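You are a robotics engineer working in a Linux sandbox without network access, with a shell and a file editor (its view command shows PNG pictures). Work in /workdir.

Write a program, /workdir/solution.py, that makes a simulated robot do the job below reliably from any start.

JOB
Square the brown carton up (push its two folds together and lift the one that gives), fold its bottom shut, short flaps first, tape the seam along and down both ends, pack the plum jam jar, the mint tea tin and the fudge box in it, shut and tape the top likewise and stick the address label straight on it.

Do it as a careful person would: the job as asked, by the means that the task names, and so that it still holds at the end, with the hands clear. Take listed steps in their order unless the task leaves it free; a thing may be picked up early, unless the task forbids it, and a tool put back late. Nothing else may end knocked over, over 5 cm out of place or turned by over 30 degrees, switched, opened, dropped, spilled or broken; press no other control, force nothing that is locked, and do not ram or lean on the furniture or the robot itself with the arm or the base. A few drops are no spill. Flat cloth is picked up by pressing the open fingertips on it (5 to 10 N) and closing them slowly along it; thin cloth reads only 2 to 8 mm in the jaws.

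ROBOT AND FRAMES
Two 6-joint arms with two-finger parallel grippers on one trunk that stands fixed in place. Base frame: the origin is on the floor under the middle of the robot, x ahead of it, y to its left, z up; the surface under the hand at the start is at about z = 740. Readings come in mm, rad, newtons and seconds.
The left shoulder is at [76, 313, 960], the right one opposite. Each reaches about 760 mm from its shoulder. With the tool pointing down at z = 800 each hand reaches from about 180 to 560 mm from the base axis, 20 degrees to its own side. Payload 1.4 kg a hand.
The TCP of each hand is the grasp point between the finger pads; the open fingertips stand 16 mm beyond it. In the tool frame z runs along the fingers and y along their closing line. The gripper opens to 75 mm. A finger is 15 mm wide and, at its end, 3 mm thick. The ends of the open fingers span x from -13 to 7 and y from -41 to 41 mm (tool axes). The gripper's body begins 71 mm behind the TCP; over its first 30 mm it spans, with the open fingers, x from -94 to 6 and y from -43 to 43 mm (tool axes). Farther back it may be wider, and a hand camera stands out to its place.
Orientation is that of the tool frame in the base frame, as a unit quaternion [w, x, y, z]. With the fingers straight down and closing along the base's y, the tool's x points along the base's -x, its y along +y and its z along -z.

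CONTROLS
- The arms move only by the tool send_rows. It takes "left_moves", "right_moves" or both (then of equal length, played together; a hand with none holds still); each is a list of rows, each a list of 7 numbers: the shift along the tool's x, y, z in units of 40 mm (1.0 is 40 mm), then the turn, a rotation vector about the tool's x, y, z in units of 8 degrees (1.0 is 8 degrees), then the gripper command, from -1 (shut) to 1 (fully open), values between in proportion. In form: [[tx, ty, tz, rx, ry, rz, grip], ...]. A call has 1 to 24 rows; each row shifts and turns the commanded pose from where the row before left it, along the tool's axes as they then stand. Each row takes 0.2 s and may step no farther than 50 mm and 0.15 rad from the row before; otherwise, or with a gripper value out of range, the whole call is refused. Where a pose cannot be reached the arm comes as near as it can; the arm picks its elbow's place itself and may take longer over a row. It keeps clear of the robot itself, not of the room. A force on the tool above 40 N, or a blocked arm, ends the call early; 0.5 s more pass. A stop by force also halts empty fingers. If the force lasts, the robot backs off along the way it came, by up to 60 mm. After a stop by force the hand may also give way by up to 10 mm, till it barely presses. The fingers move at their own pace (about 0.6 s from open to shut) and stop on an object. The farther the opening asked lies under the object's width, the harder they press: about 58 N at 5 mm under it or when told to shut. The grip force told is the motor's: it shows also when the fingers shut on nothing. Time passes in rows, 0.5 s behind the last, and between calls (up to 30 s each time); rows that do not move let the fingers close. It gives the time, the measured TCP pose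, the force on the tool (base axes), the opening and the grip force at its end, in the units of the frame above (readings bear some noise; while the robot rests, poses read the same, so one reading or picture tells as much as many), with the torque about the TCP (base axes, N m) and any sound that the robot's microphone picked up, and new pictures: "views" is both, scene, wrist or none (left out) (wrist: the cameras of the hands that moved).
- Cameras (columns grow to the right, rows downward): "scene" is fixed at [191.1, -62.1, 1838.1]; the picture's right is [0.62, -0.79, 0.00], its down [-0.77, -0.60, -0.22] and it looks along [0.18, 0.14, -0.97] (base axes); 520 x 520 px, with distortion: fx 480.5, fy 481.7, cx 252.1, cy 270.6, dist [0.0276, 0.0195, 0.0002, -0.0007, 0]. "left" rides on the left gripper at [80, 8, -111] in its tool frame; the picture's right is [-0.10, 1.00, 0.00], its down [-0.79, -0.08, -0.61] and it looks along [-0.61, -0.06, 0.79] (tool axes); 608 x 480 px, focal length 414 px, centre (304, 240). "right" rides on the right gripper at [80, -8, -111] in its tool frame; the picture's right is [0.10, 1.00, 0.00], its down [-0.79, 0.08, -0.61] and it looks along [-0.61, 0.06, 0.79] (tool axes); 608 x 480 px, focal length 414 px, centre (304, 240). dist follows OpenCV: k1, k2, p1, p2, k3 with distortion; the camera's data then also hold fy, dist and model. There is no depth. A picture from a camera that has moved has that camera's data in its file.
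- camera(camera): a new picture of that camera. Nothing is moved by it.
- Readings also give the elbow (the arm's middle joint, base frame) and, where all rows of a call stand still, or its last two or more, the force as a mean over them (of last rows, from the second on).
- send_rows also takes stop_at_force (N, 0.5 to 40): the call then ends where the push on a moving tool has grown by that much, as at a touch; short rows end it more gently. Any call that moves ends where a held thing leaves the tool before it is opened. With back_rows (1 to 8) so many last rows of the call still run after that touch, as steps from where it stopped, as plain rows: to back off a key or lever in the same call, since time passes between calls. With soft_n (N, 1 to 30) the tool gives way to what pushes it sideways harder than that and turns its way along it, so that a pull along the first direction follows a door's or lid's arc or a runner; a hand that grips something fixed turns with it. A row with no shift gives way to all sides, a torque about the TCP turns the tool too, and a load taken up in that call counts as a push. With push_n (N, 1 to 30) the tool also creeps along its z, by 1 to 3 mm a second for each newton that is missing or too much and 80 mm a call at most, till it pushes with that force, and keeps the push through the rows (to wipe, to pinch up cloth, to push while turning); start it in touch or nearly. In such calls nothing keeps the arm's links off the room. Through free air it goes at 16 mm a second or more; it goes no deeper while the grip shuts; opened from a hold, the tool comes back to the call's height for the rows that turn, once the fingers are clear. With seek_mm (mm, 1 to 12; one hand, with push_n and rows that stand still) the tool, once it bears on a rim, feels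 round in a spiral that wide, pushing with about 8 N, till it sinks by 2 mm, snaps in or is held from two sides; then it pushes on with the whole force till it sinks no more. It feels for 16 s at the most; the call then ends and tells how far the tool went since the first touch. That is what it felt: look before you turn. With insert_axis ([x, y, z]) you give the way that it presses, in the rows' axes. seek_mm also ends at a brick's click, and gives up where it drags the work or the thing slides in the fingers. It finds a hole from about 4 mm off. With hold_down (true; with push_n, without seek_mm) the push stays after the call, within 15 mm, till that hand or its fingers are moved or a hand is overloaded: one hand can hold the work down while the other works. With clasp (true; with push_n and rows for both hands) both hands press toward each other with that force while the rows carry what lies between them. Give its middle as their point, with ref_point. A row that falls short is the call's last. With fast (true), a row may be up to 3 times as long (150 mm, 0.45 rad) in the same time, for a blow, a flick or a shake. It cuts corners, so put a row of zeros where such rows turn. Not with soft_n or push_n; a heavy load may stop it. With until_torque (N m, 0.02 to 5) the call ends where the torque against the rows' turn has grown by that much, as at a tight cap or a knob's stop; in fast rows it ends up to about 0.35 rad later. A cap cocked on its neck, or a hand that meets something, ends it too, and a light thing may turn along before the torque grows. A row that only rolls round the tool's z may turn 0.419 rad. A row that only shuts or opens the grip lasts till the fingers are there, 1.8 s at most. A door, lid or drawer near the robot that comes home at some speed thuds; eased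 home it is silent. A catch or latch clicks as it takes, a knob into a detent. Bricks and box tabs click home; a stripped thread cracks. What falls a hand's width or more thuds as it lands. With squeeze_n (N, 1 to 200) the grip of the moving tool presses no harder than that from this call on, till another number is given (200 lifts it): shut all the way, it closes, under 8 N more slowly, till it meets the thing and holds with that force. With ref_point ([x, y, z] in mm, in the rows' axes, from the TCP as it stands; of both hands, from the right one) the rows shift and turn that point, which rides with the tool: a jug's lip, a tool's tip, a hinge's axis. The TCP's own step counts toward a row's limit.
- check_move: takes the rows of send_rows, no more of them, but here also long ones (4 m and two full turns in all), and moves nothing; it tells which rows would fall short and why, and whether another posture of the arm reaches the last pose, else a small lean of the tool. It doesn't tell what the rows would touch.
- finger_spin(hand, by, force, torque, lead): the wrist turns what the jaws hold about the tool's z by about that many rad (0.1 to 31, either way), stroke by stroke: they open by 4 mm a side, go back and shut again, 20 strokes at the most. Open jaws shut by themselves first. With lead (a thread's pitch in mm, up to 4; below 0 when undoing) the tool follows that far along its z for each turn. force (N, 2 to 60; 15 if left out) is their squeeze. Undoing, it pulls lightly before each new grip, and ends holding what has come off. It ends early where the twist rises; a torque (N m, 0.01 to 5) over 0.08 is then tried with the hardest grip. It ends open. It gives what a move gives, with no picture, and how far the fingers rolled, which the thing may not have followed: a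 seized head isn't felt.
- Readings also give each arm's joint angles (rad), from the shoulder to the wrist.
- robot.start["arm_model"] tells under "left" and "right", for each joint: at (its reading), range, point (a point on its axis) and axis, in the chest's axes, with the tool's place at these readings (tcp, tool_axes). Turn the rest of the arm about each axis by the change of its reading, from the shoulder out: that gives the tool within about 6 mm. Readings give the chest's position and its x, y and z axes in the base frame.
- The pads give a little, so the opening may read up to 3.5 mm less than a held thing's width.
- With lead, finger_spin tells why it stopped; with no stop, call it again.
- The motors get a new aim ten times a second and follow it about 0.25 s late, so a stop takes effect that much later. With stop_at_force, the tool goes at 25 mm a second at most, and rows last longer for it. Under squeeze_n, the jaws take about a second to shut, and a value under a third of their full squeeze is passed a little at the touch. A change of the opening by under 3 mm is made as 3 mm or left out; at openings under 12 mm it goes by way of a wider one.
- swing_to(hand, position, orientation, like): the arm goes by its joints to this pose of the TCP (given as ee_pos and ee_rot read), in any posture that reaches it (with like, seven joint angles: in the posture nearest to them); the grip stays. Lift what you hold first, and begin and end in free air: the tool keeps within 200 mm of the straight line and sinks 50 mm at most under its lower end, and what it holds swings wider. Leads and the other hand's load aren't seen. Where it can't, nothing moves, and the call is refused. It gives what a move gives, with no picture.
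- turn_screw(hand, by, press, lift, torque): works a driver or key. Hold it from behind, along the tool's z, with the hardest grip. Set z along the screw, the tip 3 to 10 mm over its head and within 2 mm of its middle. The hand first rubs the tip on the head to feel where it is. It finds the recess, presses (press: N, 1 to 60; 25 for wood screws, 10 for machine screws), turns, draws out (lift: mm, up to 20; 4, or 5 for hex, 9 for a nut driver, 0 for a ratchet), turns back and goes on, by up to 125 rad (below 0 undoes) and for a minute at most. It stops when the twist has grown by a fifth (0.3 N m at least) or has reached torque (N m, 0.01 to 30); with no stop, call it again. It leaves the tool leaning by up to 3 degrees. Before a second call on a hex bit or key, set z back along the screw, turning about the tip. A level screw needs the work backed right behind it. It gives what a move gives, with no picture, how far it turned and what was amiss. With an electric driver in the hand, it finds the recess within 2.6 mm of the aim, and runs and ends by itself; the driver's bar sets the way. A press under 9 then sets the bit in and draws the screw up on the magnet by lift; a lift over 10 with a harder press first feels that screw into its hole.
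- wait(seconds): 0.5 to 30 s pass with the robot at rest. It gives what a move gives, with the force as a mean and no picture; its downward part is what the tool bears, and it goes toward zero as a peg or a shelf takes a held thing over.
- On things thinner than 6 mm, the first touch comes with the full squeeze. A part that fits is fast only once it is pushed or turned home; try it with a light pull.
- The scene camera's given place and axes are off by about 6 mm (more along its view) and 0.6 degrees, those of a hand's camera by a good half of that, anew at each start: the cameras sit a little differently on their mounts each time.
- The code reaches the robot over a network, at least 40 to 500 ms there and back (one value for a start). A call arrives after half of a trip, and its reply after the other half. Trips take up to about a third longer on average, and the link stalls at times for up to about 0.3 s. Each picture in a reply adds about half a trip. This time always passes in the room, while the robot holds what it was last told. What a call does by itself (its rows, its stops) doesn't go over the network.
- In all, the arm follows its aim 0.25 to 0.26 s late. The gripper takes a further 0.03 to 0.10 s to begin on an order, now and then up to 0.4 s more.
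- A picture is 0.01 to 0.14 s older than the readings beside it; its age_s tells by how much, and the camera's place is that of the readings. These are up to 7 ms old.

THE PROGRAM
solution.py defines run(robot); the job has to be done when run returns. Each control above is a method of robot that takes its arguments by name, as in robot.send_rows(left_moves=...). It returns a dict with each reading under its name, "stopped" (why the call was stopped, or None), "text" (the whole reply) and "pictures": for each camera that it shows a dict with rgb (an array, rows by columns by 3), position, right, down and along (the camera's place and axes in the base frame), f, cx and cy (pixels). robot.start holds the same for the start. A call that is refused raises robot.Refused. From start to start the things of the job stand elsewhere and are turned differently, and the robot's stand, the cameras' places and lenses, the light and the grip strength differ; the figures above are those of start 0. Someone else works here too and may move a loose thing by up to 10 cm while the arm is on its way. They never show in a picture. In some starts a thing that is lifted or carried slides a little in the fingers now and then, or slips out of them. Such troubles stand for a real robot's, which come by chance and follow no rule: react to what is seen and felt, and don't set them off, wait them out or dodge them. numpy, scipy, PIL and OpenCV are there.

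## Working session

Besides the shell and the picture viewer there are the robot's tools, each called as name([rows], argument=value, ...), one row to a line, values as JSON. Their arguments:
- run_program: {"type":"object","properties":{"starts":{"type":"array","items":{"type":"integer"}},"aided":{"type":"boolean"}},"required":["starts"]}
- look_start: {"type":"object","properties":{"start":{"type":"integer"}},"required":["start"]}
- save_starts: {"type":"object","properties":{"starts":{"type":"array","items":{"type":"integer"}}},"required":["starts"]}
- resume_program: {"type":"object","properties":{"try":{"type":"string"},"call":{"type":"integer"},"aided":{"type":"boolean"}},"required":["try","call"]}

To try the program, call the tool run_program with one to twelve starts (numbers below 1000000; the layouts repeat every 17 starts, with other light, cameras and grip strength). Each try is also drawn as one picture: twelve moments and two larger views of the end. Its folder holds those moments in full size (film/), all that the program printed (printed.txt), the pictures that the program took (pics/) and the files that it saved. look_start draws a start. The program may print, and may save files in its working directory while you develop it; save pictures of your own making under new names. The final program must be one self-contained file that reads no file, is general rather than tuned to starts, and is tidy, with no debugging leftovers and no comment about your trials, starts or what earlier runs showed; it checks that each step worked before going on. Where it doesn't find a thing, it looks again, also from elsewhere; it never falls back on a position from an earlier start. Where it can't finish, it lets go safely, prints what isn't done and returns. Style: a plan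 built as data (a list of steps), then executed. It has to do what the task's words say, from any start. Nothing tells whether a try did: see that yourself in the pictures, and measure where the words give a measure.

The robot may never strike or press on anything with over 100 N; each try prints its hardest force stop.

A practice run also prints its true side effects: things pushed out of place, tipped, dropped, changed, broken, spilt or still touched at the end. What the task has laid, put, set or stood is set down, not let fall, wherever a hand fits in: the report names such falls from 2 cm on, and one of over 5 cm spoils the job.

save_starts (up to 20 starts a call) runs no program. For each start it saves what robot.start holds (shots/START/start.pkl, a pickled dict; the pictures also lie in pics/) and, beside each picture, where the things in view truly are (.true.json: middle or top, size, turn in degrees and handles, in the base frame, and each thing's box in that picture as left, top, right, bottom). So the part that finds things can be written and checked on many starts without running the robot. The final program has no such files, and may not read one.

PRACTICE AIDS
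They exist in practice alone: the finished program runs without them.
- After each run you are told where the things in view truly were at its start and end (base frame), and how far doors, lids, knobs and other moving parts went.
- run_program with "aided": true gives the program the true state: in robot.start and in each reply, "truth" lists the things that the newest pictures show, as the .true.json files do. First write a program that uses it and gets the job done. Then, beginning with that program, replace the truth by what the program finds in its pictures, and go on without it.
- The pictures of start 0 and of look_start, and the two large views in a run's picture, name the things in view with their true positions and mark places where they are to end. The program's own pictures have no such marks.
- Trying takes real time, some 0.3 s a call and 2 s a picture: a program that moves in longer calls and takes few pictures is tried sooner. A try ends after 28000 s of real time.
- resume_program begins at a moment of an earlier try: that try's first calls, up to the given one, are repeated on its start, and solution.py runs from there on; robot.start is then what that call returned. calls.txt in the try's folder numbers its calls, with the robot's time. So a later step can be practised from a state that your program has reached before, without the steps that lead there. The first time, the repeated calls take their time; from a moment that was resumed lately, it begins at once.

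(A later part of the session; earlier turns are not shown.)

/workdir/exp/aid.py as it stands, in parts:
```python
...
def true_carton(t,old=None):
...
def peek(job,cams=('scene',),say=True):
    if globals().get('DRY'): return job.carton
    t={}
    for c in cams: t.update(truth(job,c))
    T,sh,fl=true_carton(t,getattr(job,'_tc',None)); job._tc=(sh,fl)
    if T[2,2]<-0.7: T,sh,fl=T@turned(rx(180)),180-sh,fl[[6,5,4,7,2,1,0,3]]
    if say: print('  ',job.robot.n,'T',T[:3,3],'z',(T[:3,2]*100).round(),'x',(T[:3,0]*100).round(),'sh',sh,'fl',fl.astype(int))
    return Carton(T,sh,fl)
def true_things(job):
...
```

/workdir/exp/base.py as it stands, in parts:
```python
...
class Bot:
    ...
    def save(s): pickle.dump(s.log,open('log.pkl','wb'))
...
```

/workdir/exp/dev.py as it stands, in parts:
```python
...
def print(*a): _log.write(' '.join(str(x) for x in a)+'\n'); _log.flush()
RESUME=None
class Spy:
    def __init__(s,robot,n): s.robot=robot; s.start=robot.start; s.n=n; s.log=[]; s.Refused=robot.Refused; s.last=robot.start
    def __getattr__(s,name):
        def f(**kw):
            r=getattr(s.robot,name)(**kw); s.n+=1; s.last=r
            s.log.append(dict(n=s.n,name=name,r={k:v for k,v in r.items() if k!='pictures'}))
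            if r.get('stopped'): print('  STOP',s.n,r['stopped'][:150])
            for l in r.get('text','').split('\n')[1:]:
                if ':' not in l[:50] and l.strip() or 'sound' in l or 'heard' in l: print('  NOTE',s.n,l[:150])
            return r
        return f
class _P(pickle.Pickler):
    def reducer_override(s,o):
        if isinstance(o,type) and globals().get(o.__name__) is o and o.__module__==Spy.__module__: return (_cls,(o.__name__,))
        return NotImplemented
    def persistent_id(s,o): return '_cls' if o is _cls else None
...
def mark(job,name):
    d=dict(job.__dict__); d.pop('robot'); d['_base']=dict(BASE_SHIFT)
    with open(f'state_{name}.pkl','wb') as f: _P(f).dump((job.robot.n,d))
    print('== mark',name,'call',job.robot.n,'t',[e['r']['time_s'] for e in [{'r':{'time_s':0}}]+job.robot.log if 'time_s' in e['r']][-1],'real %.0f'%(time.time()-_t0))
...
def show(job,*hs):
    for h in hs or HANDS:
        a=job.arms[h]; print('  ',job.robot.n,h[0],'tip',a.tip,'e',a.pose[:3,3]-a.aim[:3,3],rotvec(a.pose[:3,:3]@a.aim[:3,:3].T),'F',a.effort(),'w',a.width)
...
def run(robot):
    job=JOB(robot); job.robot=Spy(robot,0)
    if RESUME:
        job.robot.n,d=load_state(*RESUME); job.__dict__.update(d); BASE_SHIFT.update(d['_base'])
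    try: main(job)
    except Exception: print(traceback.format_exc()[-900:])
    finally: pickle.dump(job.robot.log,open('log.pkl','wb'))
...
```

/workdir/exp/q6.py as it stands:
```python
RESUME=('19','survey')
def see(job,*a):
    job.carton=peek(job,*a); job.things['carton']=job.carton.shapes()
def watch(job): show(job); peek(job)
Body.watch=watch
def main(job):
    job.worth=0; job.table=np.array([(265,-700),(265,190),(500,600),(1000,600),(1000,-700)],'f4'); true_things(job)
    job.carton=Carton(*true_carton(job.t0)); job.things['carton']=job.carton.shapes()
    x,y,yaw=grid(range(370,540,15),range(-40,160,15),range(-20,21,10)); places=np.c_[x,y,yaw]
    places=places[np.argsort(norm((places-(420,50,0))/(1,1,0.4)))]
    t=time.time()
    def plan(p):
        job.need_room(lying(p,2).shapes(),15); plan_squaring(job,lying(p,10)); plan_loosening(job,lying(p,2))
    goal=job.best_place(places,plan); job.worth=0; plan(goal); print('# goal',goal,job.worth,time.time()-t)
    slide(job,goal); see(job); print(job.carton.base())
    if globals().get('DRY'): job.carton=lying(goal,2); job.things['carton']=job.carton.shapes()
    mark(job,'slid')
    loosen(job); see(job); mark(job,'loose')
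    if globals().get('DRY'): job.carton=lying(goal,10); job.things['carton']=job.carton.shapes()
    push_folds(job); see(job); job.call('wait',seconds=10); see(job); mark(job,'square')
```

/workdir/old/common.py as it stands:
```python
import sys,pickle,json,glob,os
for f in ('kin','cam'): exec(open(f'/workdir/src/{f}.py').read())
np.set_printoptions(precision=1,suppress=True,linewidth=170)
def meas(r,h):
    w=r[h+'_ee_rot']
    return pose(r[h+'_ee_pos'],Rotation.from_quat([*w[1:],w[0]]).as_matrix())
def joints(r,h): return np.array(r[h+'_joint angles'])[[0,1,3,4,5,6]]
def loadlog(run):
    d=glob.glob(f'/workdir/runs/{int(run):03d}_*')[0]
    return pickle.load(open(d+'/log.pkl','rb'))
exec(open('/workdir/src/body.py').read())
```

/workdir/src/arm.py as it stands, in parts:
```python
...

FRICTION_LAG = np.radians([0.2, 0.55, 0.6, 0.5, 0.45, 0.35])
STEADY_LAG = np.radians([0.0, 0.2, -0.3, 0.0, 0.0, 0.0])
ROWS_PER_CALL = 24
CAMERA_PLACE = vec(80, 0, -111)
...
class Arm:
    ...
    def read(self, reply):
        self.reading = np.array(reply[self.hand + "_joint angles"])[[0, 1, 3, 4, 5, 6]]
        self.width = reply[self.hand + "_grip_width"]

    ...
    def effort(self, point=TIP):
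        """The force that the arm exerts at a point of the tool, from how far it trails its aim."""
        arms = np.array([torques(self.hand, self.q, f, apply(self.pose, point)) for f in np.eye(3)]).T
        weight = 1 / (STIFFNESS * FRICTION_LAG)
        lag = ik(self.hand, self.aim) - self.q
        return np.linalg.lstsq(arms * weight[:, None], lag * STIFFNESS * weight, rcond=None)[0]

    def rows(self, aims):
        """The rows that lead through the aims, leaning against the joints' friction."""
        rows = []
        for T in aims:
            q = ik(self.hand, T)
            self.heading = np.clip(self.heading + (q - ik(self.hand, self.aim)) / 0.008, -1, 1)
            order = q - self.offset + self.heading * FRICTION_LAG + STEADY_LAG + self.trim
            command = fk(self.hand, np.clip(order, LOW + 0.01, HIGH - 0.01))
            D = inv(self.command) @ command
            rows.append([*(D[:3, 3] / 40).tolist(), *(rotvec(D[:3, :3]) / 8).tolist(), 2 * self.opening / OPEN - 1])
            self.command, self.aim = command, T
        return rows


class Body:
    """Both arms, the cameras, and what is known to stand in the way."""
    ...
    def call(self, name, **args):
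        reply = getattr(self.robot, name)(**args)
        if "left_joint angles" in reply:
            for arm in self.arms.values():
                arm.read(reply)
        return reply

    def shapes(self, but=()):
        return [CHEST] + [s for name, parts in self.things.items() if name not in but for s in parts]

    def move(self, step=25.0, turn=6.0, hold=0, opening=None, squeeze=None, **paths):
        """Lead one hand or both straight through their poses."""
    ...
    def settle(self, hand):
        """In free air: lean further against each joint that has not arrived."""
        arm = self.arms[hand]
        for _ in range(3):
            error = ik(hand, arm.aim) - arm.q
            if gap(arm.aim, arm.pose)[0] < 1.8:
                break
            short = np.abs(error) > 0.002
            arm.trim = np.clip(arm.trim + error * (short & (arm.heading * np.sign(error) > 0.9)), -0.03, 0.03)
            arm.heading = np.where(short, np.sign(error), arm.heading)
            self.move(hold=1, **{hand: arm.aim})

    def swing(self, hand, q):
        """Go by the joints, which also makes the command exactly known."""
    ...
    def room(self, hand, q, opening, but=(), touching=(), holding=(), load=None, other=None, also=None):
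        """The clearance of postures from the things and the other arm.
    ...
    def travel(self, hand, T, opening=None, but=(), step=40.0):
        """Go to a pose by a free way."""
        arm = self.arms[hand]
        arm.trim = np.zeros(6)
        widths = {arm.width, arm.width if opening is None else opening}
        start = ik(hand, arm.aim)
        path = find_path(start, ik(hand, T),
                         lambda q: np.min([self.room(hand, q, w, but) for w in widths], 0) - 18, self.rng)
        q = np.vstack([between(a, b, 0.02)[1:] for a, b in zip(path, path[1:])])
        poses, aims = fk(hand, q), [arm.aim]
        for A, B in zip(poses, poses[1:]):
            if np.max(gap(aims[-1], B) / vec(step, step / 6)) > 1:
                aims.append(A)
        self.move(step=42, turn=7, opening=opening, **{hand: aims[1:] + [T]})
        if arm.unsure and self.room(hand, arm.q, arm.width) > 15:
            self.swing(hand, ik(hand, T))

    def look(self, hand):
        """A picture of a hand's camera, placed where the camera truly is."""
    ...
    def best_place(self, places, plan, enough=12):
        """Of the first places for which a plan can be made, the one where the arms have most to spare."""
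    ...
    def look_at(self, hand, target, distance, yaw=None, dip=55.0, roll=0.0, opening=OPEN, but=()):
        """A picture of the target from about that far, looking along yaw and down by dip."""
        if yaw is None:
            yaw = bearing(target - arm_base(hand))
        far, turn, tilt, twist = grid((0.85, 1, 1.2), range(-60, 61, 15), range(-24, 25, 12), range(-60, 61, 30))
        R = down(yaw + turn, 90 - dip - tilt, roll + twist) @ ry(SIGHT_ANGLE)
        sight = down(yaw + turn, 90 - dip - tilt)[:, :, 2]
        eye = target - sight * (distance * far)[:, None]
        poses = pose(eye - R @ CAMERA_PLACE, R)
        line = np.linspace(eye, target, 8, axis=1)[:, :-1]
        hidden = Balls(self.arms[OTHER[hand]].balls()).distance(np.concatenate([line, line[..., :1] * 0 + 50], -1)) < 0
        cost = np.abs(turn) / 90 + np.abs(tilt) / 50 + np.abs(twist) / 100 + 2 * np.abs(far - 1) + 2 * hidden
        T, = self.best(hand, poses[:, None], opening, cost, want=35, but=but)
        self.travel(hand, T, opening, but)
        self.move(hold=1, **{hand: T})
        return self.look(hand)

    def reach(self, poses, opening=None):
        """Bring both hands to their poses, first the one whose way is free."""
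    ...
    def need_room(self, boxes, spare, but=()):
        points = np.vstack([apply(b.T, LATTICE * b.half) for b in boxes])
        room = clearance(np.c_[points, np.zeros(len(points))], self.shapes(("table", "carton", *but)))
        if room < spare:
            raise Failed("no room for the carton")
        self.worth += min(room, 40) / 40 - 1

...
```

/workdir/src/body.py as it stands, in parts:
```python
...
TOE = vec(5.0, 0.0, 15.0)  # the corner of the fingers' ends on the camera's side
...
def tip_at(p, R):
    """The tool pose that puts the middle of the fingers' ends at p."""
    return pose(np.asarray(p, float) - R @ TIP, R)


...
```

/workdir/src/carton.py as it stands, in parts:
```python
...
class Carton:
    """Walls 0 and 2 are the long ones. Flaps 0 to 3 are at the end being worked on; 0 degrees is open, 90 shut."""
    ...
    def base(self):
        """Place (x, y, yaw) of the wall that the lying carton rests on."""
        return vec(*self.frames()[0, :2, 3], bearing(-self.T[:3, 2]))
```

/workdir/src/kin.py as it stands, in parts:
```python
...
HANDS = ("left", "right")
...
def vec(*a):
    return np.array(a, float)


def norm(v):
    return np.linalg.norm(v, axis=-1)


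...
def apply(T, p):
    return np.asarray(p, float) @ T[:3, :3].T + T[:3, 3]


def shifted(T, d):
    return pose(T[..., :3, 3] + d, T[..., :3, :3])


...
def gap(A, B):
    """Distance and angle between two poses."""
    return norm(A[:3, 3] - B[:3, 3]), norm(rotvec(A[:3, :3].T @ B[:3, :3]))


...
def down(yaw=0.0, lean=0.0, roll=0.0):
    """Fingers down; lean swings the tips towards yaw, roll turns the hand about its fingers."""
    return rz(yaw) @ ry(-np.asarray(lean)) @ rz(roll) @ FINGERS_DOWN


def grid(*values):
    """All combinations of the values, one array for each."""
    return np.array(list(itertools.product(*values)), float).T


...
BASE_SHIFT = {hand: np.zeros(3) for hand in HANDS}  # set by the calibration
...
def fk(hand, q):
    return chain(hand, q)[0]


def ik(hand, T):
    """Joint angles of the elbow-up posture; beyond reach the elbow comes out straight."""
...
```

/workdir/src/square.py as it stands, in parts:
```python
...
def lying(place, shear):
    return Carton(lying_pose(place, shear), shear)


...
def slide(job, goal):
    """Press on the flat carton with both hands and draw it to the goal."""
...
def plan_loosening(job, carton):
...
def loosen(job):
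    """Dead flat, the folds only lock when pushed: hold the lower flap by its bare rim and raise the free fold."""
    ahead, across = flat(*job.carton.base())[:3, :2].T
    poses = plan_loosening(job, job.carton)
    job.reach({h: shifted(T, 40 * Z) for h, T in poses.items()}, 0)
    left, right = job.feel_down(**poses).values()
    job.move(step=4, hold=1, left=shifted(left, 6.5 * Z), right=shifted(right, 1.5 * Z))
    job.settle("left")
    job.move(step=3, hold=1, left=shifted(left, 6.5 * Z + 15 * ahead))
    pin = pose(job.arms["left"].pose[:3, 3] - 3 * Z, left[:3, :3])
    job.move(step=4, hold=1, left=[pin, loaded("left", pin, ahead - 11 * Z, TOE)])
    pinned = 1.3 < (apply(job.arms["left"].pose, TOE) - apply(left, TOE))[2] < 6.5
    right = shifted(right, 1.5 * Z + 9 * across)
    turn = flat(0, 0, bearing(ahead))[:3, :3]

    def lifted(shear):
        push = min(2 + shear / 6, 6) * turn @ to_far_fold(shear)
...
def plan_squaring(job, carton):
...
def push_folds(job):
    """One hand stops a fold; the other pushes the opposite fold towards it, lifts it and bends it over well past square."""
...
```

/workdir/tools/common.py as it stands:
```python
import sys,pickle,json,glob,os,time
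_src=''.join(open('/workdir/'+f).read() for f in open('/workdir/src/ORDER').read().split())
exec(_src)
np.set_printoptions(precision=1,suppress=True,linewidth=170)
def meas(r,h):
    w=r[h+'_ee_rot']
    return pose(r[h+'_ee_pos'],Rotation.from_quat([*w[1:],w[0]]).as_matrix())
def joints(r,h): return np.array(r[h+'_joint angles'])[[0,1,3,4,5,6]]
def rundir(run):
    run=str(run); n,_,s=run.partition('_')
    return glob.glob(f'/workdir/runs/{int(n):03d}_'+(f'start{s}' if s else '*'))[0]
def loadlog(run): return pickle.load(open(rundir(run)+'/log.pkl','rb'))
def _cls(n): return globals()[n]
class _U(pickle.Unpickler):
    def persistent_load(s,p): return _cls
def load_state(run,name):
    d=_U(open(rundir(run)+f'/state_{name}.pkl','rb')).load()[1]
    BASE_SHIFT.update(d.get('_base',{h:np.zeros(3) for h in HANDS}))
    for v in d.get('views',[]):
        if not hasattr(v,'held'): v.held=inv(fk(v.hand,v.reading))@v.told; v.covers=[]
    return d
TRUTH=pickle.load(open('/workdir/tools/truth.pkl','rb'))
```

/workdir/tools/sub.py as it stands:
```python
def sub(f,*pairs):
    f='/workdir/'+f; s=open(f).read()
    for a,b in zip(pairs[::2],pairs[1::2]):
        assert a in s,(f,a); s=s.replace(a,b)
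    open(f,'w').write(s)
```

```bash
cd /workdir && python3 - <<'E'
exec(open('tools/sub.py').read())
sub('exp/q6.py','; true_things(job)\n    job.carton=Carton(*true_carton(job.t0)); job.things','\n    job.things')
E
tools/b exp/q6.py
```

```text
resume 019_start10 call 66
# goal [430.  50. -10.] -1.1947377239011088 0.7814698219299316
                                  ~^^^^^
  File "solution.py", line 1233, in main
    loosen(job); see(job); mark(job,'loose')
    ~~~~~~^^^^^
  File "solution.py", line 1066, in loosen
    raise Failed("the fingertip missed the lower flap's rim")
sol.Failed: the fingertip missed the lower flap's rim
```

```bash
cd /workdir && cat >> exp/dev.py <<'E'
def step(f,job,*a):
    try: return f(job,*a)
    except Failed as e:
        if not globals().get('DRY'): raise
        print('# dry',f.__name__,e)
E
cat >> exp/aid.py <<'E'
def see(job,*a,dry=None):
    job.carton=dry if dry and globals().get('DRY') else peek(job,*a); job.things['carton']=job.carton.shapes()
def watch(job): show(job); peek(job)
Body.watch=watch
E
cat > exp/q6.py <<'E'
RESUME=('19','survey')
def main(job):
    job.worth=0; job.table=np.array([(265,-700),(265,190),(500,600),(1000,600),(1000,-700)],'f4')
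    job.things['carton']=job.carton.shapes()
    x,y,yaw=grid(range(370,540,15),range(-40,160,15),range(-20,21,10)); places=np.c_[x,y,yaw]
    places=places[np.argsort(norm((places-(420,50,0))/(1,1,0.4)))]
    def plan(p):
        job.need_room(lying(p,2).shapes(),15); plan_squaring(job,lying(p,10)); plan_loosening(job,lying(p,2))
    goal=job.best_place(places,plan); print('# goal',goal)
    slide(job,goal); see(job,dry=lying(goal,2)); print(job.carton.base()); mark(job,'slid')
    step(loosen,job); see(job,dry=lying(goal,10)); mark(job,'loose')
    push_folds(job); see(job); job.call('wait',seconds=10); see(job); mark(job,'square')
E
tools/b exp/q6.py
```

```text
resume 019_start10 call 66
# goal [430.  50. -10.]
# dry loosen the fingertip missed the lower flap's rim
```

resume_program(try="019_start10", call=66, aided=true)

```text
start 10: the program ran to its end; ended at 130 s after 16 calls; force stops 0; side effects: none; picture: runs/026_start10/film.png
truly, at the start (base frame, mm): brown carton middle [449.0, 54.0, 742.0], turned -93.0 degrees; plum jam jar middle [568.0, 406.0, 778.0], turned -66.0 degrees; brown carton inside top [404.0, 57.0, 818.0], turned -93.0 degrees; mint tea tin middle [611.0, 310.0, 779.0], turned -66.0 degrees; fudge box middle [513.0, 320.0, 764.0], turned -64.0 degrees; address label middle [485.0, -311.0, 815.0], turned -96.0 degrees; brown carton back bottom flap middle [352.0, -91.0, 751.0], turned to 0.0 degrees (shut 90.0, open 0.0); brown carton back wall middle [441.0, -95.0, 751.0], turned to 178.0 degrees (shut 90.0, open 0.0); brown carton front bottom flap middle [360.0, 59.0, 742.0], turned to 0.0 degrees (shut 90.0, open 0.0); brown carton left bottom flap middle [366.0, 94.0, 748.0], turned to 0.0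 degrees (shut 90.0, open 0.0); brown carton left wall middle [451.0, 89.0, 748.0], turned to 2.0 degrees (shut 90.0, open 0.0); brown carton back top flap middle [530.0, -100.0, 751.0], turned to 0.0 degrees (shut 90.0, open 0.0); brown carton front top flap middle [538.0, 50.0, 742.0], turned to 0.0 degrees (shut 90.0, open 0.0); brown carton left top flap middle [536.0, 85.0, 748.0], turned to 0.0 degrees (shut 90.0, open 0.0); label feeder middle [511.0, -314.0, 777.0], turned -96.0 degrees
truly, at the end (base frame, mm): plum jam jar middle [568.0, 406.0, 778.0], turned -66.0 degrees; brown carton inside top [398.0, 52.0, 819.0], turned -98.0 degrees; mint tea tin middle [611.0, 310.0, 779.0], turned -66.0 degrees; fudge box middle [513.0, 320.0, 764.0], turned -64.0 degrees; address label middle [485.0, -311.0, 815.0], turned -96.0 degrees; brown carton front bottom flap middle [354.0, 57.0, 742.0], turned to -0.0 degrees (shut 90.0, open 0.0); brown carton left bottom flap middle [363.0, 92.0, 748.0], turned to 0.4 degrees (shut 90.0, open 0.0); brown carton right wall middle [418.0, -138.0, 744.0], turned to 2.0 degrees (shut 90.0, open 0.0); brown carton right bottom flap middle [333.0, -126.0, 744.0], turned to -0.0 degrees (shut 90.0, open 0.0); brown carton back wall middle [422.0, -103.0, 751.0], turned to 178.0 degrees (shut 90.0, open 0.0); brown carton back bottom flap middle [334.0, -91.0, 751.0], turned to 0.0 degrees (shut 90.0, open 0.0); brown carton right top flap middle [502.0, -149.0, 744.0], turned to -0.0 degrees (shut 90.0, open 0.0); label feeder middle [511.0, -314.0, 777.0], turned -96.0 degrees; brown carton left wall middle [447.0, 80.0, 748.0], turned to 2.0 degrees (shut 90.0, open 0.0); brown carton back top flap middle [510.0, -115.0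, 751.0], turned to 0.0 degrees (shut 90.0, open 0.0); brown carton left top flap middle [531.0, 69.0, 748.0], turned to 0.0 degrees (shut 90.0, open 0.0)
truly, parts that move: brown carton back bottom flap turns from 90 (shut) to 0 (open) degrees: 0 at the start, 0 to 0 on the way, 0 at the end; brown carton back wall turns from 90 (shut) to 0 (open) degrees: 178 at the start, 178 to 178 on the way, 178 at the end; brown carton front bottom flap turns from 90 (shut) to 0 (open) degrees: 0 at the start, 0 to 0 on the way, -0 at the end; brown carton left bottom flap turns from 90 (shut) to 0 (open) degrees: 0 at the start, 0 to 0.5 on the way, 0.4 at the end; brown carton left wall turns from 90 (shut) to 0 (open) degrees: 2 at the start, 2 to 2 on the way, 2 at the end; brown carton back top flap turns from 90 (shut) to 0 (open) degrees: 0 at the start, 0 to 0 on the way, 0 at the end; brown carton front top flap turns from 90 (shut) to 0 (open) degrees: 0 at the start, 0 to 0 on the way, 0 at the end; brown carton left top flap turns from 90 (shut) to 0 (open) degrees: 0 at the start, 0 to 0 on the way, 0 at the end
```

```bash
cd /workdir && cat $(tools/last)/out.txt
```

```text
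# goal [430.  50. -10.]
   71 T [423.6 -23.5 746.3] z [-99.  13.   0.] x [-13. -99.  -0.] sh 2.0 fl [0 0 0 0 0 0 0 0]
[433.3  50.9  -7.4]
== mark slid call 71 t 102.8 real 15
Traceback (most recent call last):
  File "solution.py", line 1167, in run
    try: main(job)
         ~~~~^^^^^
  File "solution.py", line 1235, in main
    step(loosen,job); see(job,dry=lying(goal,10)); mark(job,'loose')
    ~~~~^^^^^^^^^^^^
  File "solution.py", line 1172, in step
    try: return f(job,*a)
                ~^^^^^^^^
  File "solution.py", line 1066, in loosen
    raise Failed("the fingertip missed the lower flap's rim")
<run_path>.Failed: the fingertip missed the lower flap's rim
```

```bash
cd /workdir && python3 - <<'E'
exec(open('tools/sub.py').read())
sub('exp/dev.py','''            s.log.append(dict(n=s.n,name=name,r={k:v for k,v in r.items() if k!='pictures'}))''','''            s.log.append(dict(n=s.n,name=name,r={k:v for k,v in r.items() if k!='pictures'}))
            if 'left_joint angles' in r and s.job:
                import sys; fr=sys._getframe(1)
                while fr.f_code.co_name in('call','move','grip','settle','<dictcomp>'): fr=fr.f_back
                o=f'{s.n} {fr.f_code.co_name}:{fr.f_lineno} t{r["time_s"]:.0f}'
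                for h,a in s.job.arms.items():
                    a.read(r)
                    if h+'_moves' in kw or kw.get('hand')==h or name=='wait': o+=f' {h[0]} {apply(a.pose,TOE)} F{a.effort(TOE)} w{a.width:.0f}'
                _tr.write(' '.join(o.split())+'\\n'); _tr.flush()''')
sub('exp/dev.py','RESUME=None\n',"RESUME=None\n_tr=open('trace.txt','w')\n")
sub('exp/dev.py','job.robot=Spy(robot,0)','job.robot=Spy(robot,0); job.robot.job=job')
E
cat > /tmp/a.py <<'E'
exec(open('/workdir/tools/common.py').read())
d=load_state(26,'slid')
for e in loadlog(26):
    r=e['r']
    if 'left_joint angles' in r: print(e['n'],*[apply(fk(h,joints(r,h)+d['arms'][h].offset),TOE) for h in HANDS])
E
python3 /tmp/a.py
```

```text
67 [449.3 135.8 799.5] [ 321.3 -395.3  951.5]
68 [448.9 134.9 799.5] [444.6 -85.7 805.3]
69 [434.  129.7 751. ] [405.2 -88.6 756. ]
70 [436.3 131.9 796.9] [401.6 -91.3 801.2]
72 [297.3  53.2 782. ] [402.2 -91.  801.6]
73 [296.7  52.7 782. ] [ 377.4 -213.6  780.9]
74 [295.4  53.7 749.5] [ 382.6 -215.6  750.3]
75 [297.1  52.3 749.9] [ 382.6 -215.6  750.3]
76 [297.1  52.3 749.9] [ 378.  -214.3  751.5]
77 [298.3  51.1 743.8] [ 379.  -214.   743.4]
78 [298.9  52.  749.8] [ 380.1 -214.2  746.2]
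79 [295.7  54.7 750.1] [ 380.1 -214.2  746.2]
80 [314.8  47.1 754.6] [ 380.1 -214.2  746.2]
81 [315.2  48.2 752.4] [ 381.4 -214.3  747. ]
82 [289.6  53.1 801.5] [ 377.1 -215.8  803.7]
```

```bash
cd /workdir && python3 - <<'E'
exec(open('tools/sub.py').read())
sub('exp/dev.py','''                _tr.write(''','''                s.log[-1]['order']={h:(ik(h,a.command),a.heading.copy(),ik(h,a.aim)-a.offset) for h,a in s.job.arms.items()}
                _tr.write(''')
sub('src/arm.py','/ 0.008, -1, 1)','/ 0.0015, -1, 1)')
E
cat > exp/f1.py <<'E'
RESUME=('19','survey')
def main(job):
    rng=np.random.default_rng(0)
    for p,att in (((320,120,830),(-10,25,80)),((480,200,860),(-30,40,0)),((430,150,980),(-60,70,-40))):
        P={h:tip_at(vec(*p)*(1,s,1),down(att[0]*s,att[1],att[2]*s)) for h,s in (('left',1),('right',-1))}
        job.reach(P,0)
        for k in range(24):
            job.move(step=6,hold=1,**{h:shifted(T,rng.normal(0,(3,10)[k%8>3],3)) for h,T in P.items()})
E
tools/b exp/f1.py
```

```text
resume 019_start10 call 66
```

resume_program(try="019_start10", call=66, aided=true)

```text
start 10: the program ran to its end; ended at 218 s after 78 calls; force stops 0; side effects: none; picture: runs/027_start10/film.png
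truly, at the start (base frame, mm): brown carton middle [449.0, 54.0, 742.0], turned -93.0 degrees; plum jam jar middle [568.0, 406.0, 778.0], turned -66.0 degrees; brown carton inside top [404.0, 57.0, 818.0], turned -93.0 degrees; mint tea tin middle [611.0, 310.0, 779.0], turned -66.0 degrees; fudge box middle [513.0, 320.0, 764.0], turned -64.0 degrees; address label middle [485.0, -311.0, 815.0], turned -96.0 degrees; brown carton back bottom flap middle [352.0, -91.0, 751.0], turned to 0.0 degrees (shut 90.0, open 0.0); brown carton back wall middle [441.0, -95.0, 751.0], turned to 178.0 degrees (shut 90.0, open 0.0); brown carton front bottom flap middle [360.0, 59.0, 742.0], turned to 0.0 degrees (shut 90.0, open 0.0); brown carton left bottom flap middle [366.0, 94.0, 748.0], turned to 0.0 degrees (shut 90.0, open 0.0); brown carton left wall middle [451.0, 89.0, 748.0], turned to 2.0 degrees (shut 90.0, open 0.0); brown carton back top flap middle [530.0, -100.0, 751.0], turned to 0.0 degrees (shut 90.0, open 0.0); brown carton front top flap middle [538.0, 50.0, 742.0], turned to 0.0 degrees (shut 90.0, open 0.0); brown carton left top flap middle [536.0, 85.0, 748.0], turned to 0.0 degrees (shut 90.0, open 0.0); label feeder middle [511.0, -314.0, 777.0], turned -96.0 degrees
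truly, at the end (base frame, mm): plum jam jar middle [568.0, 406.0, 778.0], turned -66.0 degrees; brown carton inside top [404.0, 57.0, 818.0], turned -93.0 degrees; mint tea tin middle [611.0, 310.0, 779.0], turned -66.0 degrees; fudge box middle [513.0, 320.0, 764.0], turned -64.0 degrees; address label middle [485.0, -311.0, 815.0], turned -96.0 degrees; brown carton back wall middle [441.0, -95.0, 751.0], turned to 178.0 degrees (shut 90.0, open 0.0); brown carton back bottom flap middle [352.0, -91.0, 751.0], turned to 0.0 degrees (shut 90.0, open 0.0); brown carton back top flap middle [530.0, -100.0, 751.0], turned to 0.0 degrees (shut 90.0, open 0.0); brown carton left wall middle [451.0, 89.0, 748.0], turned to 2.0 degrees (shut 90.0, open 0.0); brown carton left bottom flap middle [366.0, 94.0, 748.0], turned to 0.0 degrees (shut 90.0, open 0.0); label feeder middle [511.0, -314.0, 777.0], turned -96.0 degrees; brown carton front bottom flap middle [360.0, 59.0, 742.0], turned to 0.0 degrees (shut 90.0, open 0.0); brown carton left top flap middle [536.0, 85.0, 748.0], turned to 0.0 degrees (shut 90.0, open 0.0); brown carton front top flap middle [538.0, 50.0, 742.0], turned to 0.0 degrees (shut 90.0, open 0.0); gift tray middle [554.0, 339.0, 746.0], turned -66.0 degrees; blue tape gun middle [473.0, -493.0, 769.0], turned 1.0 degrees
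truly, parts that move: brown carton back bottom flap turns from 90 (shut) to 0 (open) degrees: 0 at the start, 0 to 0 on the way, 0 at the end; brown carton back wall turns from 90 (shut) to 0 (open) degrees: 178 at the start, 178 to 178 on the way, 178 at the end; brown carton front bottom flap turns from 90 (shut) to 0 (open) degrees: 0 at the start, 0 to 0 on the way, 0 at the end; brown carton left bottom flap turns from 90 (shut) to 0 (open) degrees: 0 at the start, 0 to 0 on the way, 0 at the end; brown carton left wall turns from 90 (shut) to 0 (open) degrees: 2 at the start, 2 to 2 on the way, 2 at the end; brown carton back top flap turns from 90 (shut) to 0 (open) degrees: 0 at the start, 0 to 0 on the way, 0 at the end; brown carton front top flap turns from 90 (shut) to 0 (open) degrees: 0 at the start, 0 to 0 on the way, 0 at the end; brown carton left top flap turns from 90 (shut) to 0 (open) degrees: 0 at the start, 0 to 0 on the way, 0 at the end
```

```bash
cd /workdir && cat > /tmp/a.py <<'E'
exec(open('/workdir/tools/common.py').read())
np.set_printoptions(precision=2)
d=load_state(19,'survey'); L=[e for e in loadlog(27) if 'order' in e]
from PIL import Image,ImageDraw
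im=Image.new('RGB',(1500,560),'white'); D=ImageDraw.Draw(im)
for r,h in enumerate(HANDS):
    q=np.array([joints(e['r'],h) for e in L]); o=np.array([e['order'][h][0] for e in L]); hd=np.array([e['order'][h][1] for e in L]); w=np.array([e['order'][h][2] for e in L])
    err=norm(fk(h,q)[:,:3,3]-fk(h,w)[:,:3,3]); print(h,'err',np.percentile(err,(50,75,90,100)))
    dq=np.degrees(np.diff(q,axis=0)); e=np.degrees(o-q)[1:]
    for j in range(6):
        x0,y0=250*j+125,280*r+140; D.line((x0-120,y0,x0+120,y0),fill='gray'); D.line((x0,y0-130,x0,y0+130),fill='gray')
        for s in(1,-1): D.line((x0-120,y0-s*100*np.degrees(FRICTION_LAG[j])-100*np.degrees(STEADY_LAG[j]),x0+120,y0-s*100*np.degrees(FRICTION_LAG[j])-100*np.degrees(STEADY_LAG[j])),fill='#ddd')
        for k in range(len(dq)):
            x=x0+np.clip(np.sign(dq[k,j])*np.sqrt(abs(dq[k,j]))*50,-118,118); y=y0-100*e[k,j]; D.ellipse((x-2,y-2,x+2,y+2),fill=['red','green','blue','blue'][k*3//len(dq)])
im.save('/tmp/m.png')
E
python3 /tmp/a.py
```

```text
left err [2.07 2.46 2.87 4.01]
right err [2.55 3.19 3.47 4.59]
```

View /tmp/m.png

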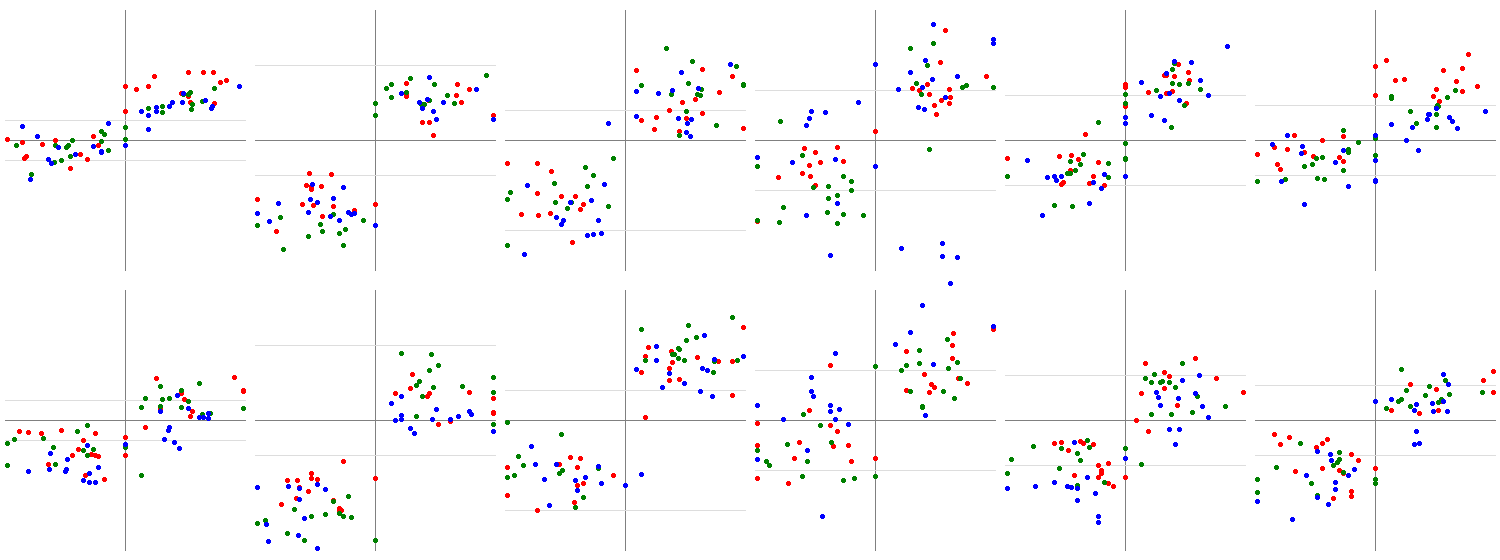

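```bash
cd /workdir && cat > /tmp/a.py <<'E'
exec(open('/workdir/tools/common.py').read())
np.set_printoptions(precision=2)
d=load_state(19,'survey'); L=[e for e in loadlog(27) if 'order' in e]
print(L[5]['r']['left_joint angles'],L[5]['r']['left_ee_pos'])
for r,h in enumerate(HANDS):
    q=np.array([joints(e['r'],h) for e in L]); o=np.array([e['order'][h][0] for e in L]); hd=np.array([e['order'][h][1] for e in L])
    e=np.degrees(o-q); res=0*e
    for g in range(3):
        k=np.arange(26*g+3,26*g+26); A=[];B=[]
        for j in range(6):
            M=np.c_[hd[k,j],np.ones(len(k))]; c=np.linalg.lstsq(M,e[k,j],rcond=None)[0]; res[k,j]=e[k,j]-M@c; A.append(c[0]);B.append(c[1])
        dp=fk(h,q[k])[:,:3,3]-fk(h,q[k]+np.radians(res[k]))[:,:3,3]
        print(h,g,'lag',np.array(A),'bias',np.array(B),'sd',res[k].std(0),'tip sd',dp.std(0))
    print((np.corrcoef(res.T)*10).round().astype(int)); print('auto',np.array([np.corrcoef(res[1:,j],res[:-1,j])[0,1] for j in range(6)]))
    m=np.array([meas(e['r'],h) for e in L]); f=shifted(fk(h,q),-BASE_SHIFT[h]); print('fk-meas',(f[:,:3,3]-m[:,:3,3]).mean(0),(f[:,:3,3]-m[:,:3,3]).std(0),np.std([e['r'][h+'_joint angles'][2] for e in L]))
E
python3 /tmp/a.py
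```

```text
[0.546, 0.03, 0.0, 2.478, 0.281, 1.733, 1.698] [317.2, 124.5, 833.8]
left 0 lag [0.32 0.47 0.48 0.39 0.42 0.36] bias [ 0.23 -0.1  -0.13  0.14  0.14  0.25] sd [0.11 0.16 0.21 0.18 0.13 0.13] tip sd [0.75 0.47 0.54]
left 1 lag [0.24 0.67 0.54 0.55 0.42 0.27] bias [ 0.15 -0.23 -0.04 -0.    0.11  0.06] sd [0.1  0.1  0.22 0.3  0.18 0.13] tip sd [0.97 0.72 1.04]
left 2 lag [0.24 0.52 0.58 0.42 0.48 0.2 ] bias [ 0.12 -0.15 -0.21  0.25  0.06 -0.03] sd [0.11 0.12 0.21 0.38 0.18 0.16] tip sd [0.73 0.5  0.95]
[[10 -1  0 -1  7  5]
 [-1 10 -3 -2  0 -1]
 [ 0 -3 10 -6  0  1]
 [-1 -2 -6 10  0 -3]
 [ 7  0  0  0 10  4]
 [ 5 -1  1 -3  4 10]]
auto [ 0.06  0.12  0.09  0.28 -0.06  0.13]
fk-meas [-0.    0.04 -0.  ] [0.23 0.23 0.25] 0.0
right 0 lag [0.25 0.46 0.54 0.39 0.41 0.33] bias [-0.05 -0.25 -0.07  0.17 -0.03 -0.1 ] sd [0.16 0.14 0.18 0.22 0.16 0.18] tip sd [0.58 0.68 0.84]
right 1 lag [0.26 0.67 0.58 0.39 0.36 0.39] bias [-0.06 -0.3   0.11  0.04 -0.06 -0.13] sd [0.11 0.17 0.2  0.2  0.14 0.13] tip sd [0.88 0.72 0.9 ]
right 2 lag [0.23 0.49 0.53 0.59 0.41 0.35] bias [-0.27 -0.46 -0.06  0.65 -0.29 -0.24] sd [0.13 0.16 0.16 0.39 0.2  0.21] tip sd [0.61 0.57 0.88]
[[10  2 -2  1  7  6]
 [ 2 10 -3 -2  0  2]
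 [-2 -3 10 -6 -1  0]
 [ 1 -2 -6 10  1 -3]
 [ 7  0 -1  1 10  3]
 [ 6  2  0 -3  3 10]]
auto [0.47 0.35 0.2  0.2  0.17 0.39]
fk-meas [ 0.07 -0.01  0.02] [0.26 0.27 0.33] 0.0
```

```bash
cd /workdir && python3 - <<'E'
exec(open('tools/sub.py').read())
sub('src/arm.py','''FRICTION_LAG = np.radians([0.2, 0.55, 0.6, 0.5, 0.45, 0.35])
STEADY_LAG = np.radians([0.0, 0.2, -0.3, 0.0, 0.0, 0.0])
''','''FRICTION_LAG = np.radians([0.25, 0.55, 0.54, 0.45, 0.42, 0.32])
''',' + STEADY_LAG + self.trim',' + self.trim',
'''        for _ in range(3):
            error = ik(hand, arm.aim) - arm.q
            if gap(arm.aim, arm.pose)[0] < 1.8:
                break
            short = np.abs(error) > 0.002
            arm.trim = np.clip(arm.trim + error * (short & (arm.heading * np.sign(error) > 0.9)), -0.03, 0.03)
            arm.heading = np.where(short, np.sign(error), arm.heading)
            self.move(hold=1, **{hand: arm.aim})
''','''        for _ in range(3):
            error = arm.learn(0.6)
            if gap(arm.aim, arm.pose)[0] < 1.5:
                break
            arm.heading = np.where(np.abs(error) > 0.002, np.sign(error), arm.heading)
            self.move(hold=1, **{hand: arm.aim})
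''','''    def rows(self, aims):''','''    def learn(self, share):
        """In free air, take a share of what the joints fall short into the coming commands."""
        error = ik(self.hand, self.aim) - self.q
        self.trim = np.clip(self.trim + share * error, -0.06, 0.06)
        return error

    def rows(self, aims):''','''        arm.trim = np.zeros(6)
        widths''','''        widths''','''        self.move(step=42, turn=7, opening=opening, **{hand: aims[1:] + [T]})
        if arm.unsure and self.room(hand, arm.q, arm.width) > 15:
            self.swing(hand, ik(hand, T))
''','''        self.move(step=42, turn=7, hold=1, opening=opening, **{hand: aims[1:] + [T]})
        if not arm.unsure:
            arm.learn(0.6)
        elif self.room(hand, arm.q, arm.width) > 15:
            self.swing(hand, ik(hand, T))
''','''        self.move(hold=1, **{hand: T})
        return self.look(hand)''','''        return self.look(hand)''')
sub('src/square.py','6.5 * Z), right','6 * Z), right','6.5 * Z + 15','6 * Z + 15')
sub('exp/q6.py',"RESUME=('19','survey')","RESUME=('26','slid')")
s=open('exp/q6.py').read()
s=s[:s.index('    job.worth=0')]+"    goal=job.carton.base()\n"+s[s.index('    step(loosen'):]
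open('exp/q7.py','w').write(s)
E
tools/b exp/q7.py
```

```text
resume 026_start10 call 71
# dry loosen the fingertip missed the lower flap's rim
```

resume_program(try="026_start10", call=71, aided=true)

```text
start 10: the program ran to its end; ended at 217 s after 46 calls; force stops 0; side effects: none; picture: runs/028_start10/film.png
truly, at the start (base frame, mm): brown carton middle [449.0, 54.0, 742.0], turned -93.0 degrees; plum jam jar middle [568.0, 406.0, 778.0], turned -66.0 degrees; brown carton inside top [404.0, 57.0, 818.0], turned -93.0 degrees; mint tea tin middle [611.0, 310.0, 779.0], turned -66.0 degrees; fudge box middle [513.0, 320.0, 764.0], turned -64.0 degrees; address label middle [485.0, -311.0, 815.0], turned -96.0 degrees; brown carton back bottom flap middle [352.0, -91.0, 751.0], turned to 0.0 degrees (shut 90.0, open 0.0); brown carton back wall middle [441.0, -95.0, 751.0], turned to 178.0 degrees (shut 90.0, open 0.0); brown carton front bottom flap middle [360.0, 59.0, 742.0], turned to 0.0 degrees (shut 90.0, open 0.0); brown carton left bottom flap middle [366.0, 94.0, 748.0], turned to 0.0 degrees (shut 90.0, open 0.0); brown carton left wall middle [451.0, 89.0, 748.0], turned to 2.0 degrees (shut 90.0, open 0.0); brown carton back top flap middle [530.0, -100.0, 751.0], turned to 0.0 degrees (shut 90.0, open 0.0); brown carton front top flap middle [538.0, 50.0, 742.0], turned to 0.0 degrees (shut 90.0, open 0.0); brown carton left top flap middle [536.0, 85.0, 748.0], turned to 0.0 degrees (shut 90.0, open 0.0); label feeder middle [511.0, -314.0, 777.0], turned -96.0 degrees
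truly, at the end (base frame, mm): brown carton middle [459.0, 198.0, 767.0], turned -103.0 degrees; plum jam jar middle [568.0, 406.0, 778.0], turned -66.0 degrees; brown carton inside top [412.0, 191.0, 842.0], turned -103.0 degrees; mint tea tin middle [611.0, 310.0, 779.0], turned -66.0 degrees; fudge box middle [513.0, 321.0, 764.0], turned -64.0 degrees; address label middle [485.0, -311.0, 815.0], turned -96.0 degrees; brown carton left wall middle [468.0, 237.0, 829.0], turned to 39.0 degrees (shut 90.0, open 0.0); brown carton left bottom flap middle [386.0, 256.0, 828.0], turned to 1.0 degrees (shut 90.0, open 0.0); brown carton left top flap middle [551.0, 217.0, 828.0], turned to 1.1 degrees (shut 90.0, open 0.0); brown carton front bottom flap middle [373.0, 218.0, 767.0], turned to 0.0 degrees (shut 90.0, open 0.0); gift tray middle [554.0, 339.0, 746.0], turned -66.0 degrees; brown carton front top flap middle [546.0, 178.0, 768.0], turned to 0.7 degrees (shut 90.0, open 0.0); brown carton back wall middle [428.0, 66.0, 836.0], turned to 141.0 degrees (shut 90.0, open 0.0); brown carton right wall middle [419.0, 27.0, 774.0], turned to 39.0 degrees (shut 90.0, open 0.0); brown carton back top flap middle [515.0, 45.0, 836.0], turned to 0.0 degrees (shut 90.0, open 0.0); brown carton right top flap middle [502.0, 8.0, 774.0], turned to 0.1 degrees (shut 90.0, open 0.0)
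truly, parts that move: brown carton back bottom flap turns from 90 (shut) to 0 (open) degrees: 0 at the start, 0 to 0 on the way, 0 at the end; brown carton back wall turns from 90 (shut) to 0 (open) degrees: 178 at the start, 75.3 to 178 on the way, 141 at the end; brown carton front bottom flap turns from 90 (shut) to 0 (open) degrees: 0 at the start, 0 to 0.9 on the way, 0 at the end; brown carton left bottom flap turns from 90 (shut) to 0 (open) degrees: 0 at the start, 0 to 1.3 on the way, 1 at the end; brown carton left wall turns from 90 (shut) to 0 (open) degrees: 2 at the start, 2 to 104.7 on the way, 39 at the end; brown carton back top flap turns from 90 (shut) to 0 (open) degrees: 0 at the start, 0 to 0 on the way, 0 at the end; brown carton front top flap turns from 90 (shut) to 0 (open) degrees: 0 at the start, 0 to 0.7 on the way, 0.7 at the end; brown carton left top flap turns from 90 (shut) to 0 (open) degrees: 0 at the start, 0 to 1.1 on the way, 1.1 at the end
```

```bash
cd /workdir && cat $(tools/last)/out.txt $(tools/last)/trace.txt
```

```text
   93 T [428.  -21.5 764.4] z [-99.  14.  -0.] x [-14. -99.  -0.] sh 15.9 fl [0 0 0 1 0 0 0 0]
== mark loose call 93 t 147.0 real 65
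   105 l tip [448.5 168.3 741.3] e [ 6.  -5.2 28.2] [-4.1  0.5  2.2] F [-0.4 -2.3 -9.8] w 0.0
   105 r tip [418.6 -26.3 862.4] e [ -0.  -25.8   2.5] [-4.7  0.6 -1. ] F [ 0.4  5.3 -4.3] w 0.0
   106 T [441.   73.8 818. ] z [-99.  16.   0.] x [-16. -99.  -1.] sh 104.7 fl [0 0 0 1 0 0 0 1]
   107 l tip [472.  275.1 865.9] e [  8.2   4.1 -10.3] [ 1.1 -2.1  0.1] F [-1.9 -0.   2.1] w 0.0
   107 r tip [418.1  -8.5 861.1] e [-0.6 -8.8  1. ] [-1.9  0.2 -0.5] F [ 0.3  2.1 -1.3] w 0.0
   108 T [450.9 130.9 872.9] z [-98.  19.   8.] x [-21. -86. -47.] sh 81.6 fl [0 0 0 1 0 0 0 1]
   109 l tip [473.1 282.1 865.6] e [  9.3  10.8 -10.4] [ 2.2 -2.6 -0. ] F [-1.7 -1.7  1.6] w 0.0
   109 r tip [420.7  21.8 824.9] e [  1.5 -14.7   5.8] [-2.5  0.4 -0.5] F [ 0.5  3.4 -4. ] w 0.0
   110 T [455.2 154.5 869.6] z [-98.  18.   0.] x [-15. -82. -55.] sh 94.7 fl [0 0 0 1 0 0 0 1]
   111 l tip [473.7 283.  865.4] e [  9.8  11.8 -10.7] [ 2.2 -2.7  0.1] F [-1.8 -1.9  1.3] w 0.0
   111 r tip [420.4  23.2 824.9] e [  1.1 -13.3   5.7] [-2.4  0.4 -0.4] F [ 0.5  3.3 -3.8] w 0.0
   112 T [455.6 155.1 870. ] z [-98.  18.   0.] x [-15. -82. -56.] sh 95.1 fl [0 0 0 1 0 0 0 1]
   115 T [443.8 132.  801.4] z [-97.  23.  -0.] x [-22. -95. -23.] sh 39.0 fl [0 0 0 1 0 0 0 1]
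   117 T [443.8 132.  801.4] z [-97.  23.  -0.] x [-22. -95. -23.] sh 39.0 fl [0 0 0 1 0 0 0 1]
== mark square call 117 t 216.8 real 148
72 travel:607 t108 l [295.7 53. 782.3] F[-0. 0.3 0.4] w0
73 travel:607 t112 r [ 375.6 -213.7 780.8] F[-1.3 -0.9 0.8] w0
74 feel_down:663 t114 l [294.5 54.9 749.6] F[ 0.1 0.2 -0. ] w0 r [ 382.4 -215.4 752.3] F[-0.9 -0.6 1.6] w0
75 feel_down:665 t115 l [299.4 51.4 752.2] F[-0.6 0.3 0.8] w0
76 feel_down:665 t116 l [294.9 54.8 750.6] F[ 1.2 -0.8 -1.8] w0
77 feel_down:665 t117 l [298.6 52.2 752. ] F[-0.3 0.2 0.7] w0
78 feel_down:665 t118 r [ 374.1 -213.4 749.3] F[ 1.9 1.3 -2.2] w0
79 feel_down:665 t119 r [ 383.8 -213.8 753.9] F[-2.1 -1.7 2.1] w0
80 feel_down:665 t120 r [ 373.3 -213.9 747.4] F[ 1.4 1. -1.7] w0
81 feel_down:666 t122 l [298.8 53.1 744.2] F[ 1.6 -1.6 -6.2] w0 r [ 376.6 -213.8 743.6] F[ 3.3 2.6 -6.6] w0
82 loosen:1047 t124 l [298.9 52.1 750.9] F[-0.7 0.3 0.7] w0 r [ 375.8 -214. 746.7] F[ 3.1 2.5 -4.1] w0
83 loosen:1048 t125 l [294.8 55.4 749.8] F[ 1.3 -1. -2.4] w0
84 loosen:1048 t126 l [298.3 51.7 751.1] F[-0.4 0.4 1.1] w0
85 loosen:1048 t127 l [295.9 54.8 748.9] F[-0.7 0.7 0.9] w0
86 loosen:1049 t129 l [310.8 54.7 748.8] F[ 0.1 -0.2 -0.3] w0
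87 loosen:1051 t133 l [311.2 58.4 745.5] F[ 1. -0.3 -11.6] w0
88 loosen:1062 t134 r [ 377.6 -207.6 744.8] F[ 2.6 2.9 -3.8] w0
89 loosen:1064 t140 l [309.4 55. 746. ] F[ 2. -3.9 -13.3] w0 r [ 386.7 -160.7 850.8] F[-0.6 3.5 -0.1] w0
90 loosen:1064 t141 l [310.1 54.4 746.4] F[ 1.9 -3.8 -13. ] w0 r [ 386.4 -160.8 850.4] F[-0.6 3.5 -0.1] w0
91 loosen:1065 t144 l [311.1 57. 745.9] F[ 1.5 -3.1 -12.5] w0 r [ 376.1 -190. 782.8] F[ 2.1 2.4 -1.1] w0
92 loosen:1066 t147 l [288.6 59.9 796.9] F[-0.6 0.3 1. ] w0 r [ 377.2 -215.2 805.4] F[ 2.1 1.6 -2.3] w0
94 travel:607 t152 l [441.8 172.6 783.8] F[-0.2 -1.1 -0.5] w0
95 travel:607 t155 r [ 383.2 -212.6 820. ] F[-0.1 -0.5 0.4] w0
96 feel_down:663 t156 l [440.5 171.7 748.7] F[-0.2 -0.5 0.2] w0
97 feel_down:665 t157 l [438.7 167.6 750.4] F[0.4 0.3 0.1] w0
98 feel_down:665 t158 l [441. 168.5 750.3] F[-0.1 0.1 -0.1] w0
99 feel_down:666 t160 l [441.1 169.2 743.2] F[-0.3 -0.1 -2.6] w0
100 push_folds:1099 t162 l [440.6 169.5 741.9] F[-0.1 0.2 -8.2] w0 r [ 382.2 -213.5 771. ] F[ 0.1 -0. 0.1] w0
101 push_folds:1100 t163 r [ 386.8 -214.2 771.7] F[-0.2 0.3 -0.2] w0
102 push_folds:1100 t164 r [ 384.2 -212. 772.2] F[ 0.4 -0.1 -0.8] w0
103 push_folds:1100 t165 r [ 385.5 -213.6 770.4] F[-0.4 -0.2 0.7] w0
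104 push_folds:1107 t170 l [440.2 169. 742.5] F[-0.5 -3.5 -9. ] w0 r [ 400.8 -126.4 862.1] F[ 0.6 3.8 -2. ] w0
105 push_folds:1107 t175 l [440.6 170. 742.1] F[-0.7 -2.3 -9.7] w0 r [410.7 -25. 862.2] F[ 0.3 5.3 -4.3] w0
107 push_folds:1110 t179 l [464.2 276.8 866.4] F[-1.8 -0. 2. ] w0
109 push_folds:1112 t183 r [412.8 23.1 824.8] F[ 0.3 3.5 -4. ] w0
111 push_folds:1114 t198 l [465.8 284.7 865.8] F[-1.8 -1.9 1.2] w0 r [412.4 24.5 824.8] F[ 0.4 3.3 -3.8] w0
113 push_folds:1117 t204 r [405.5 -77.9 880.6] F[ 0.1 0.2 -0.3] w0
114 push_folds:1117 t206 r [ 400.4 -103.5 930.4] F[ 0. 0. -0.] w0
116 main:1242 t217 l [466. 280.9 867.4] F[-1.8 -1.1 1.3] w0 r [ 401.3 -103.8 931.3] F[ 0. 0.2 -0.6] w0
```

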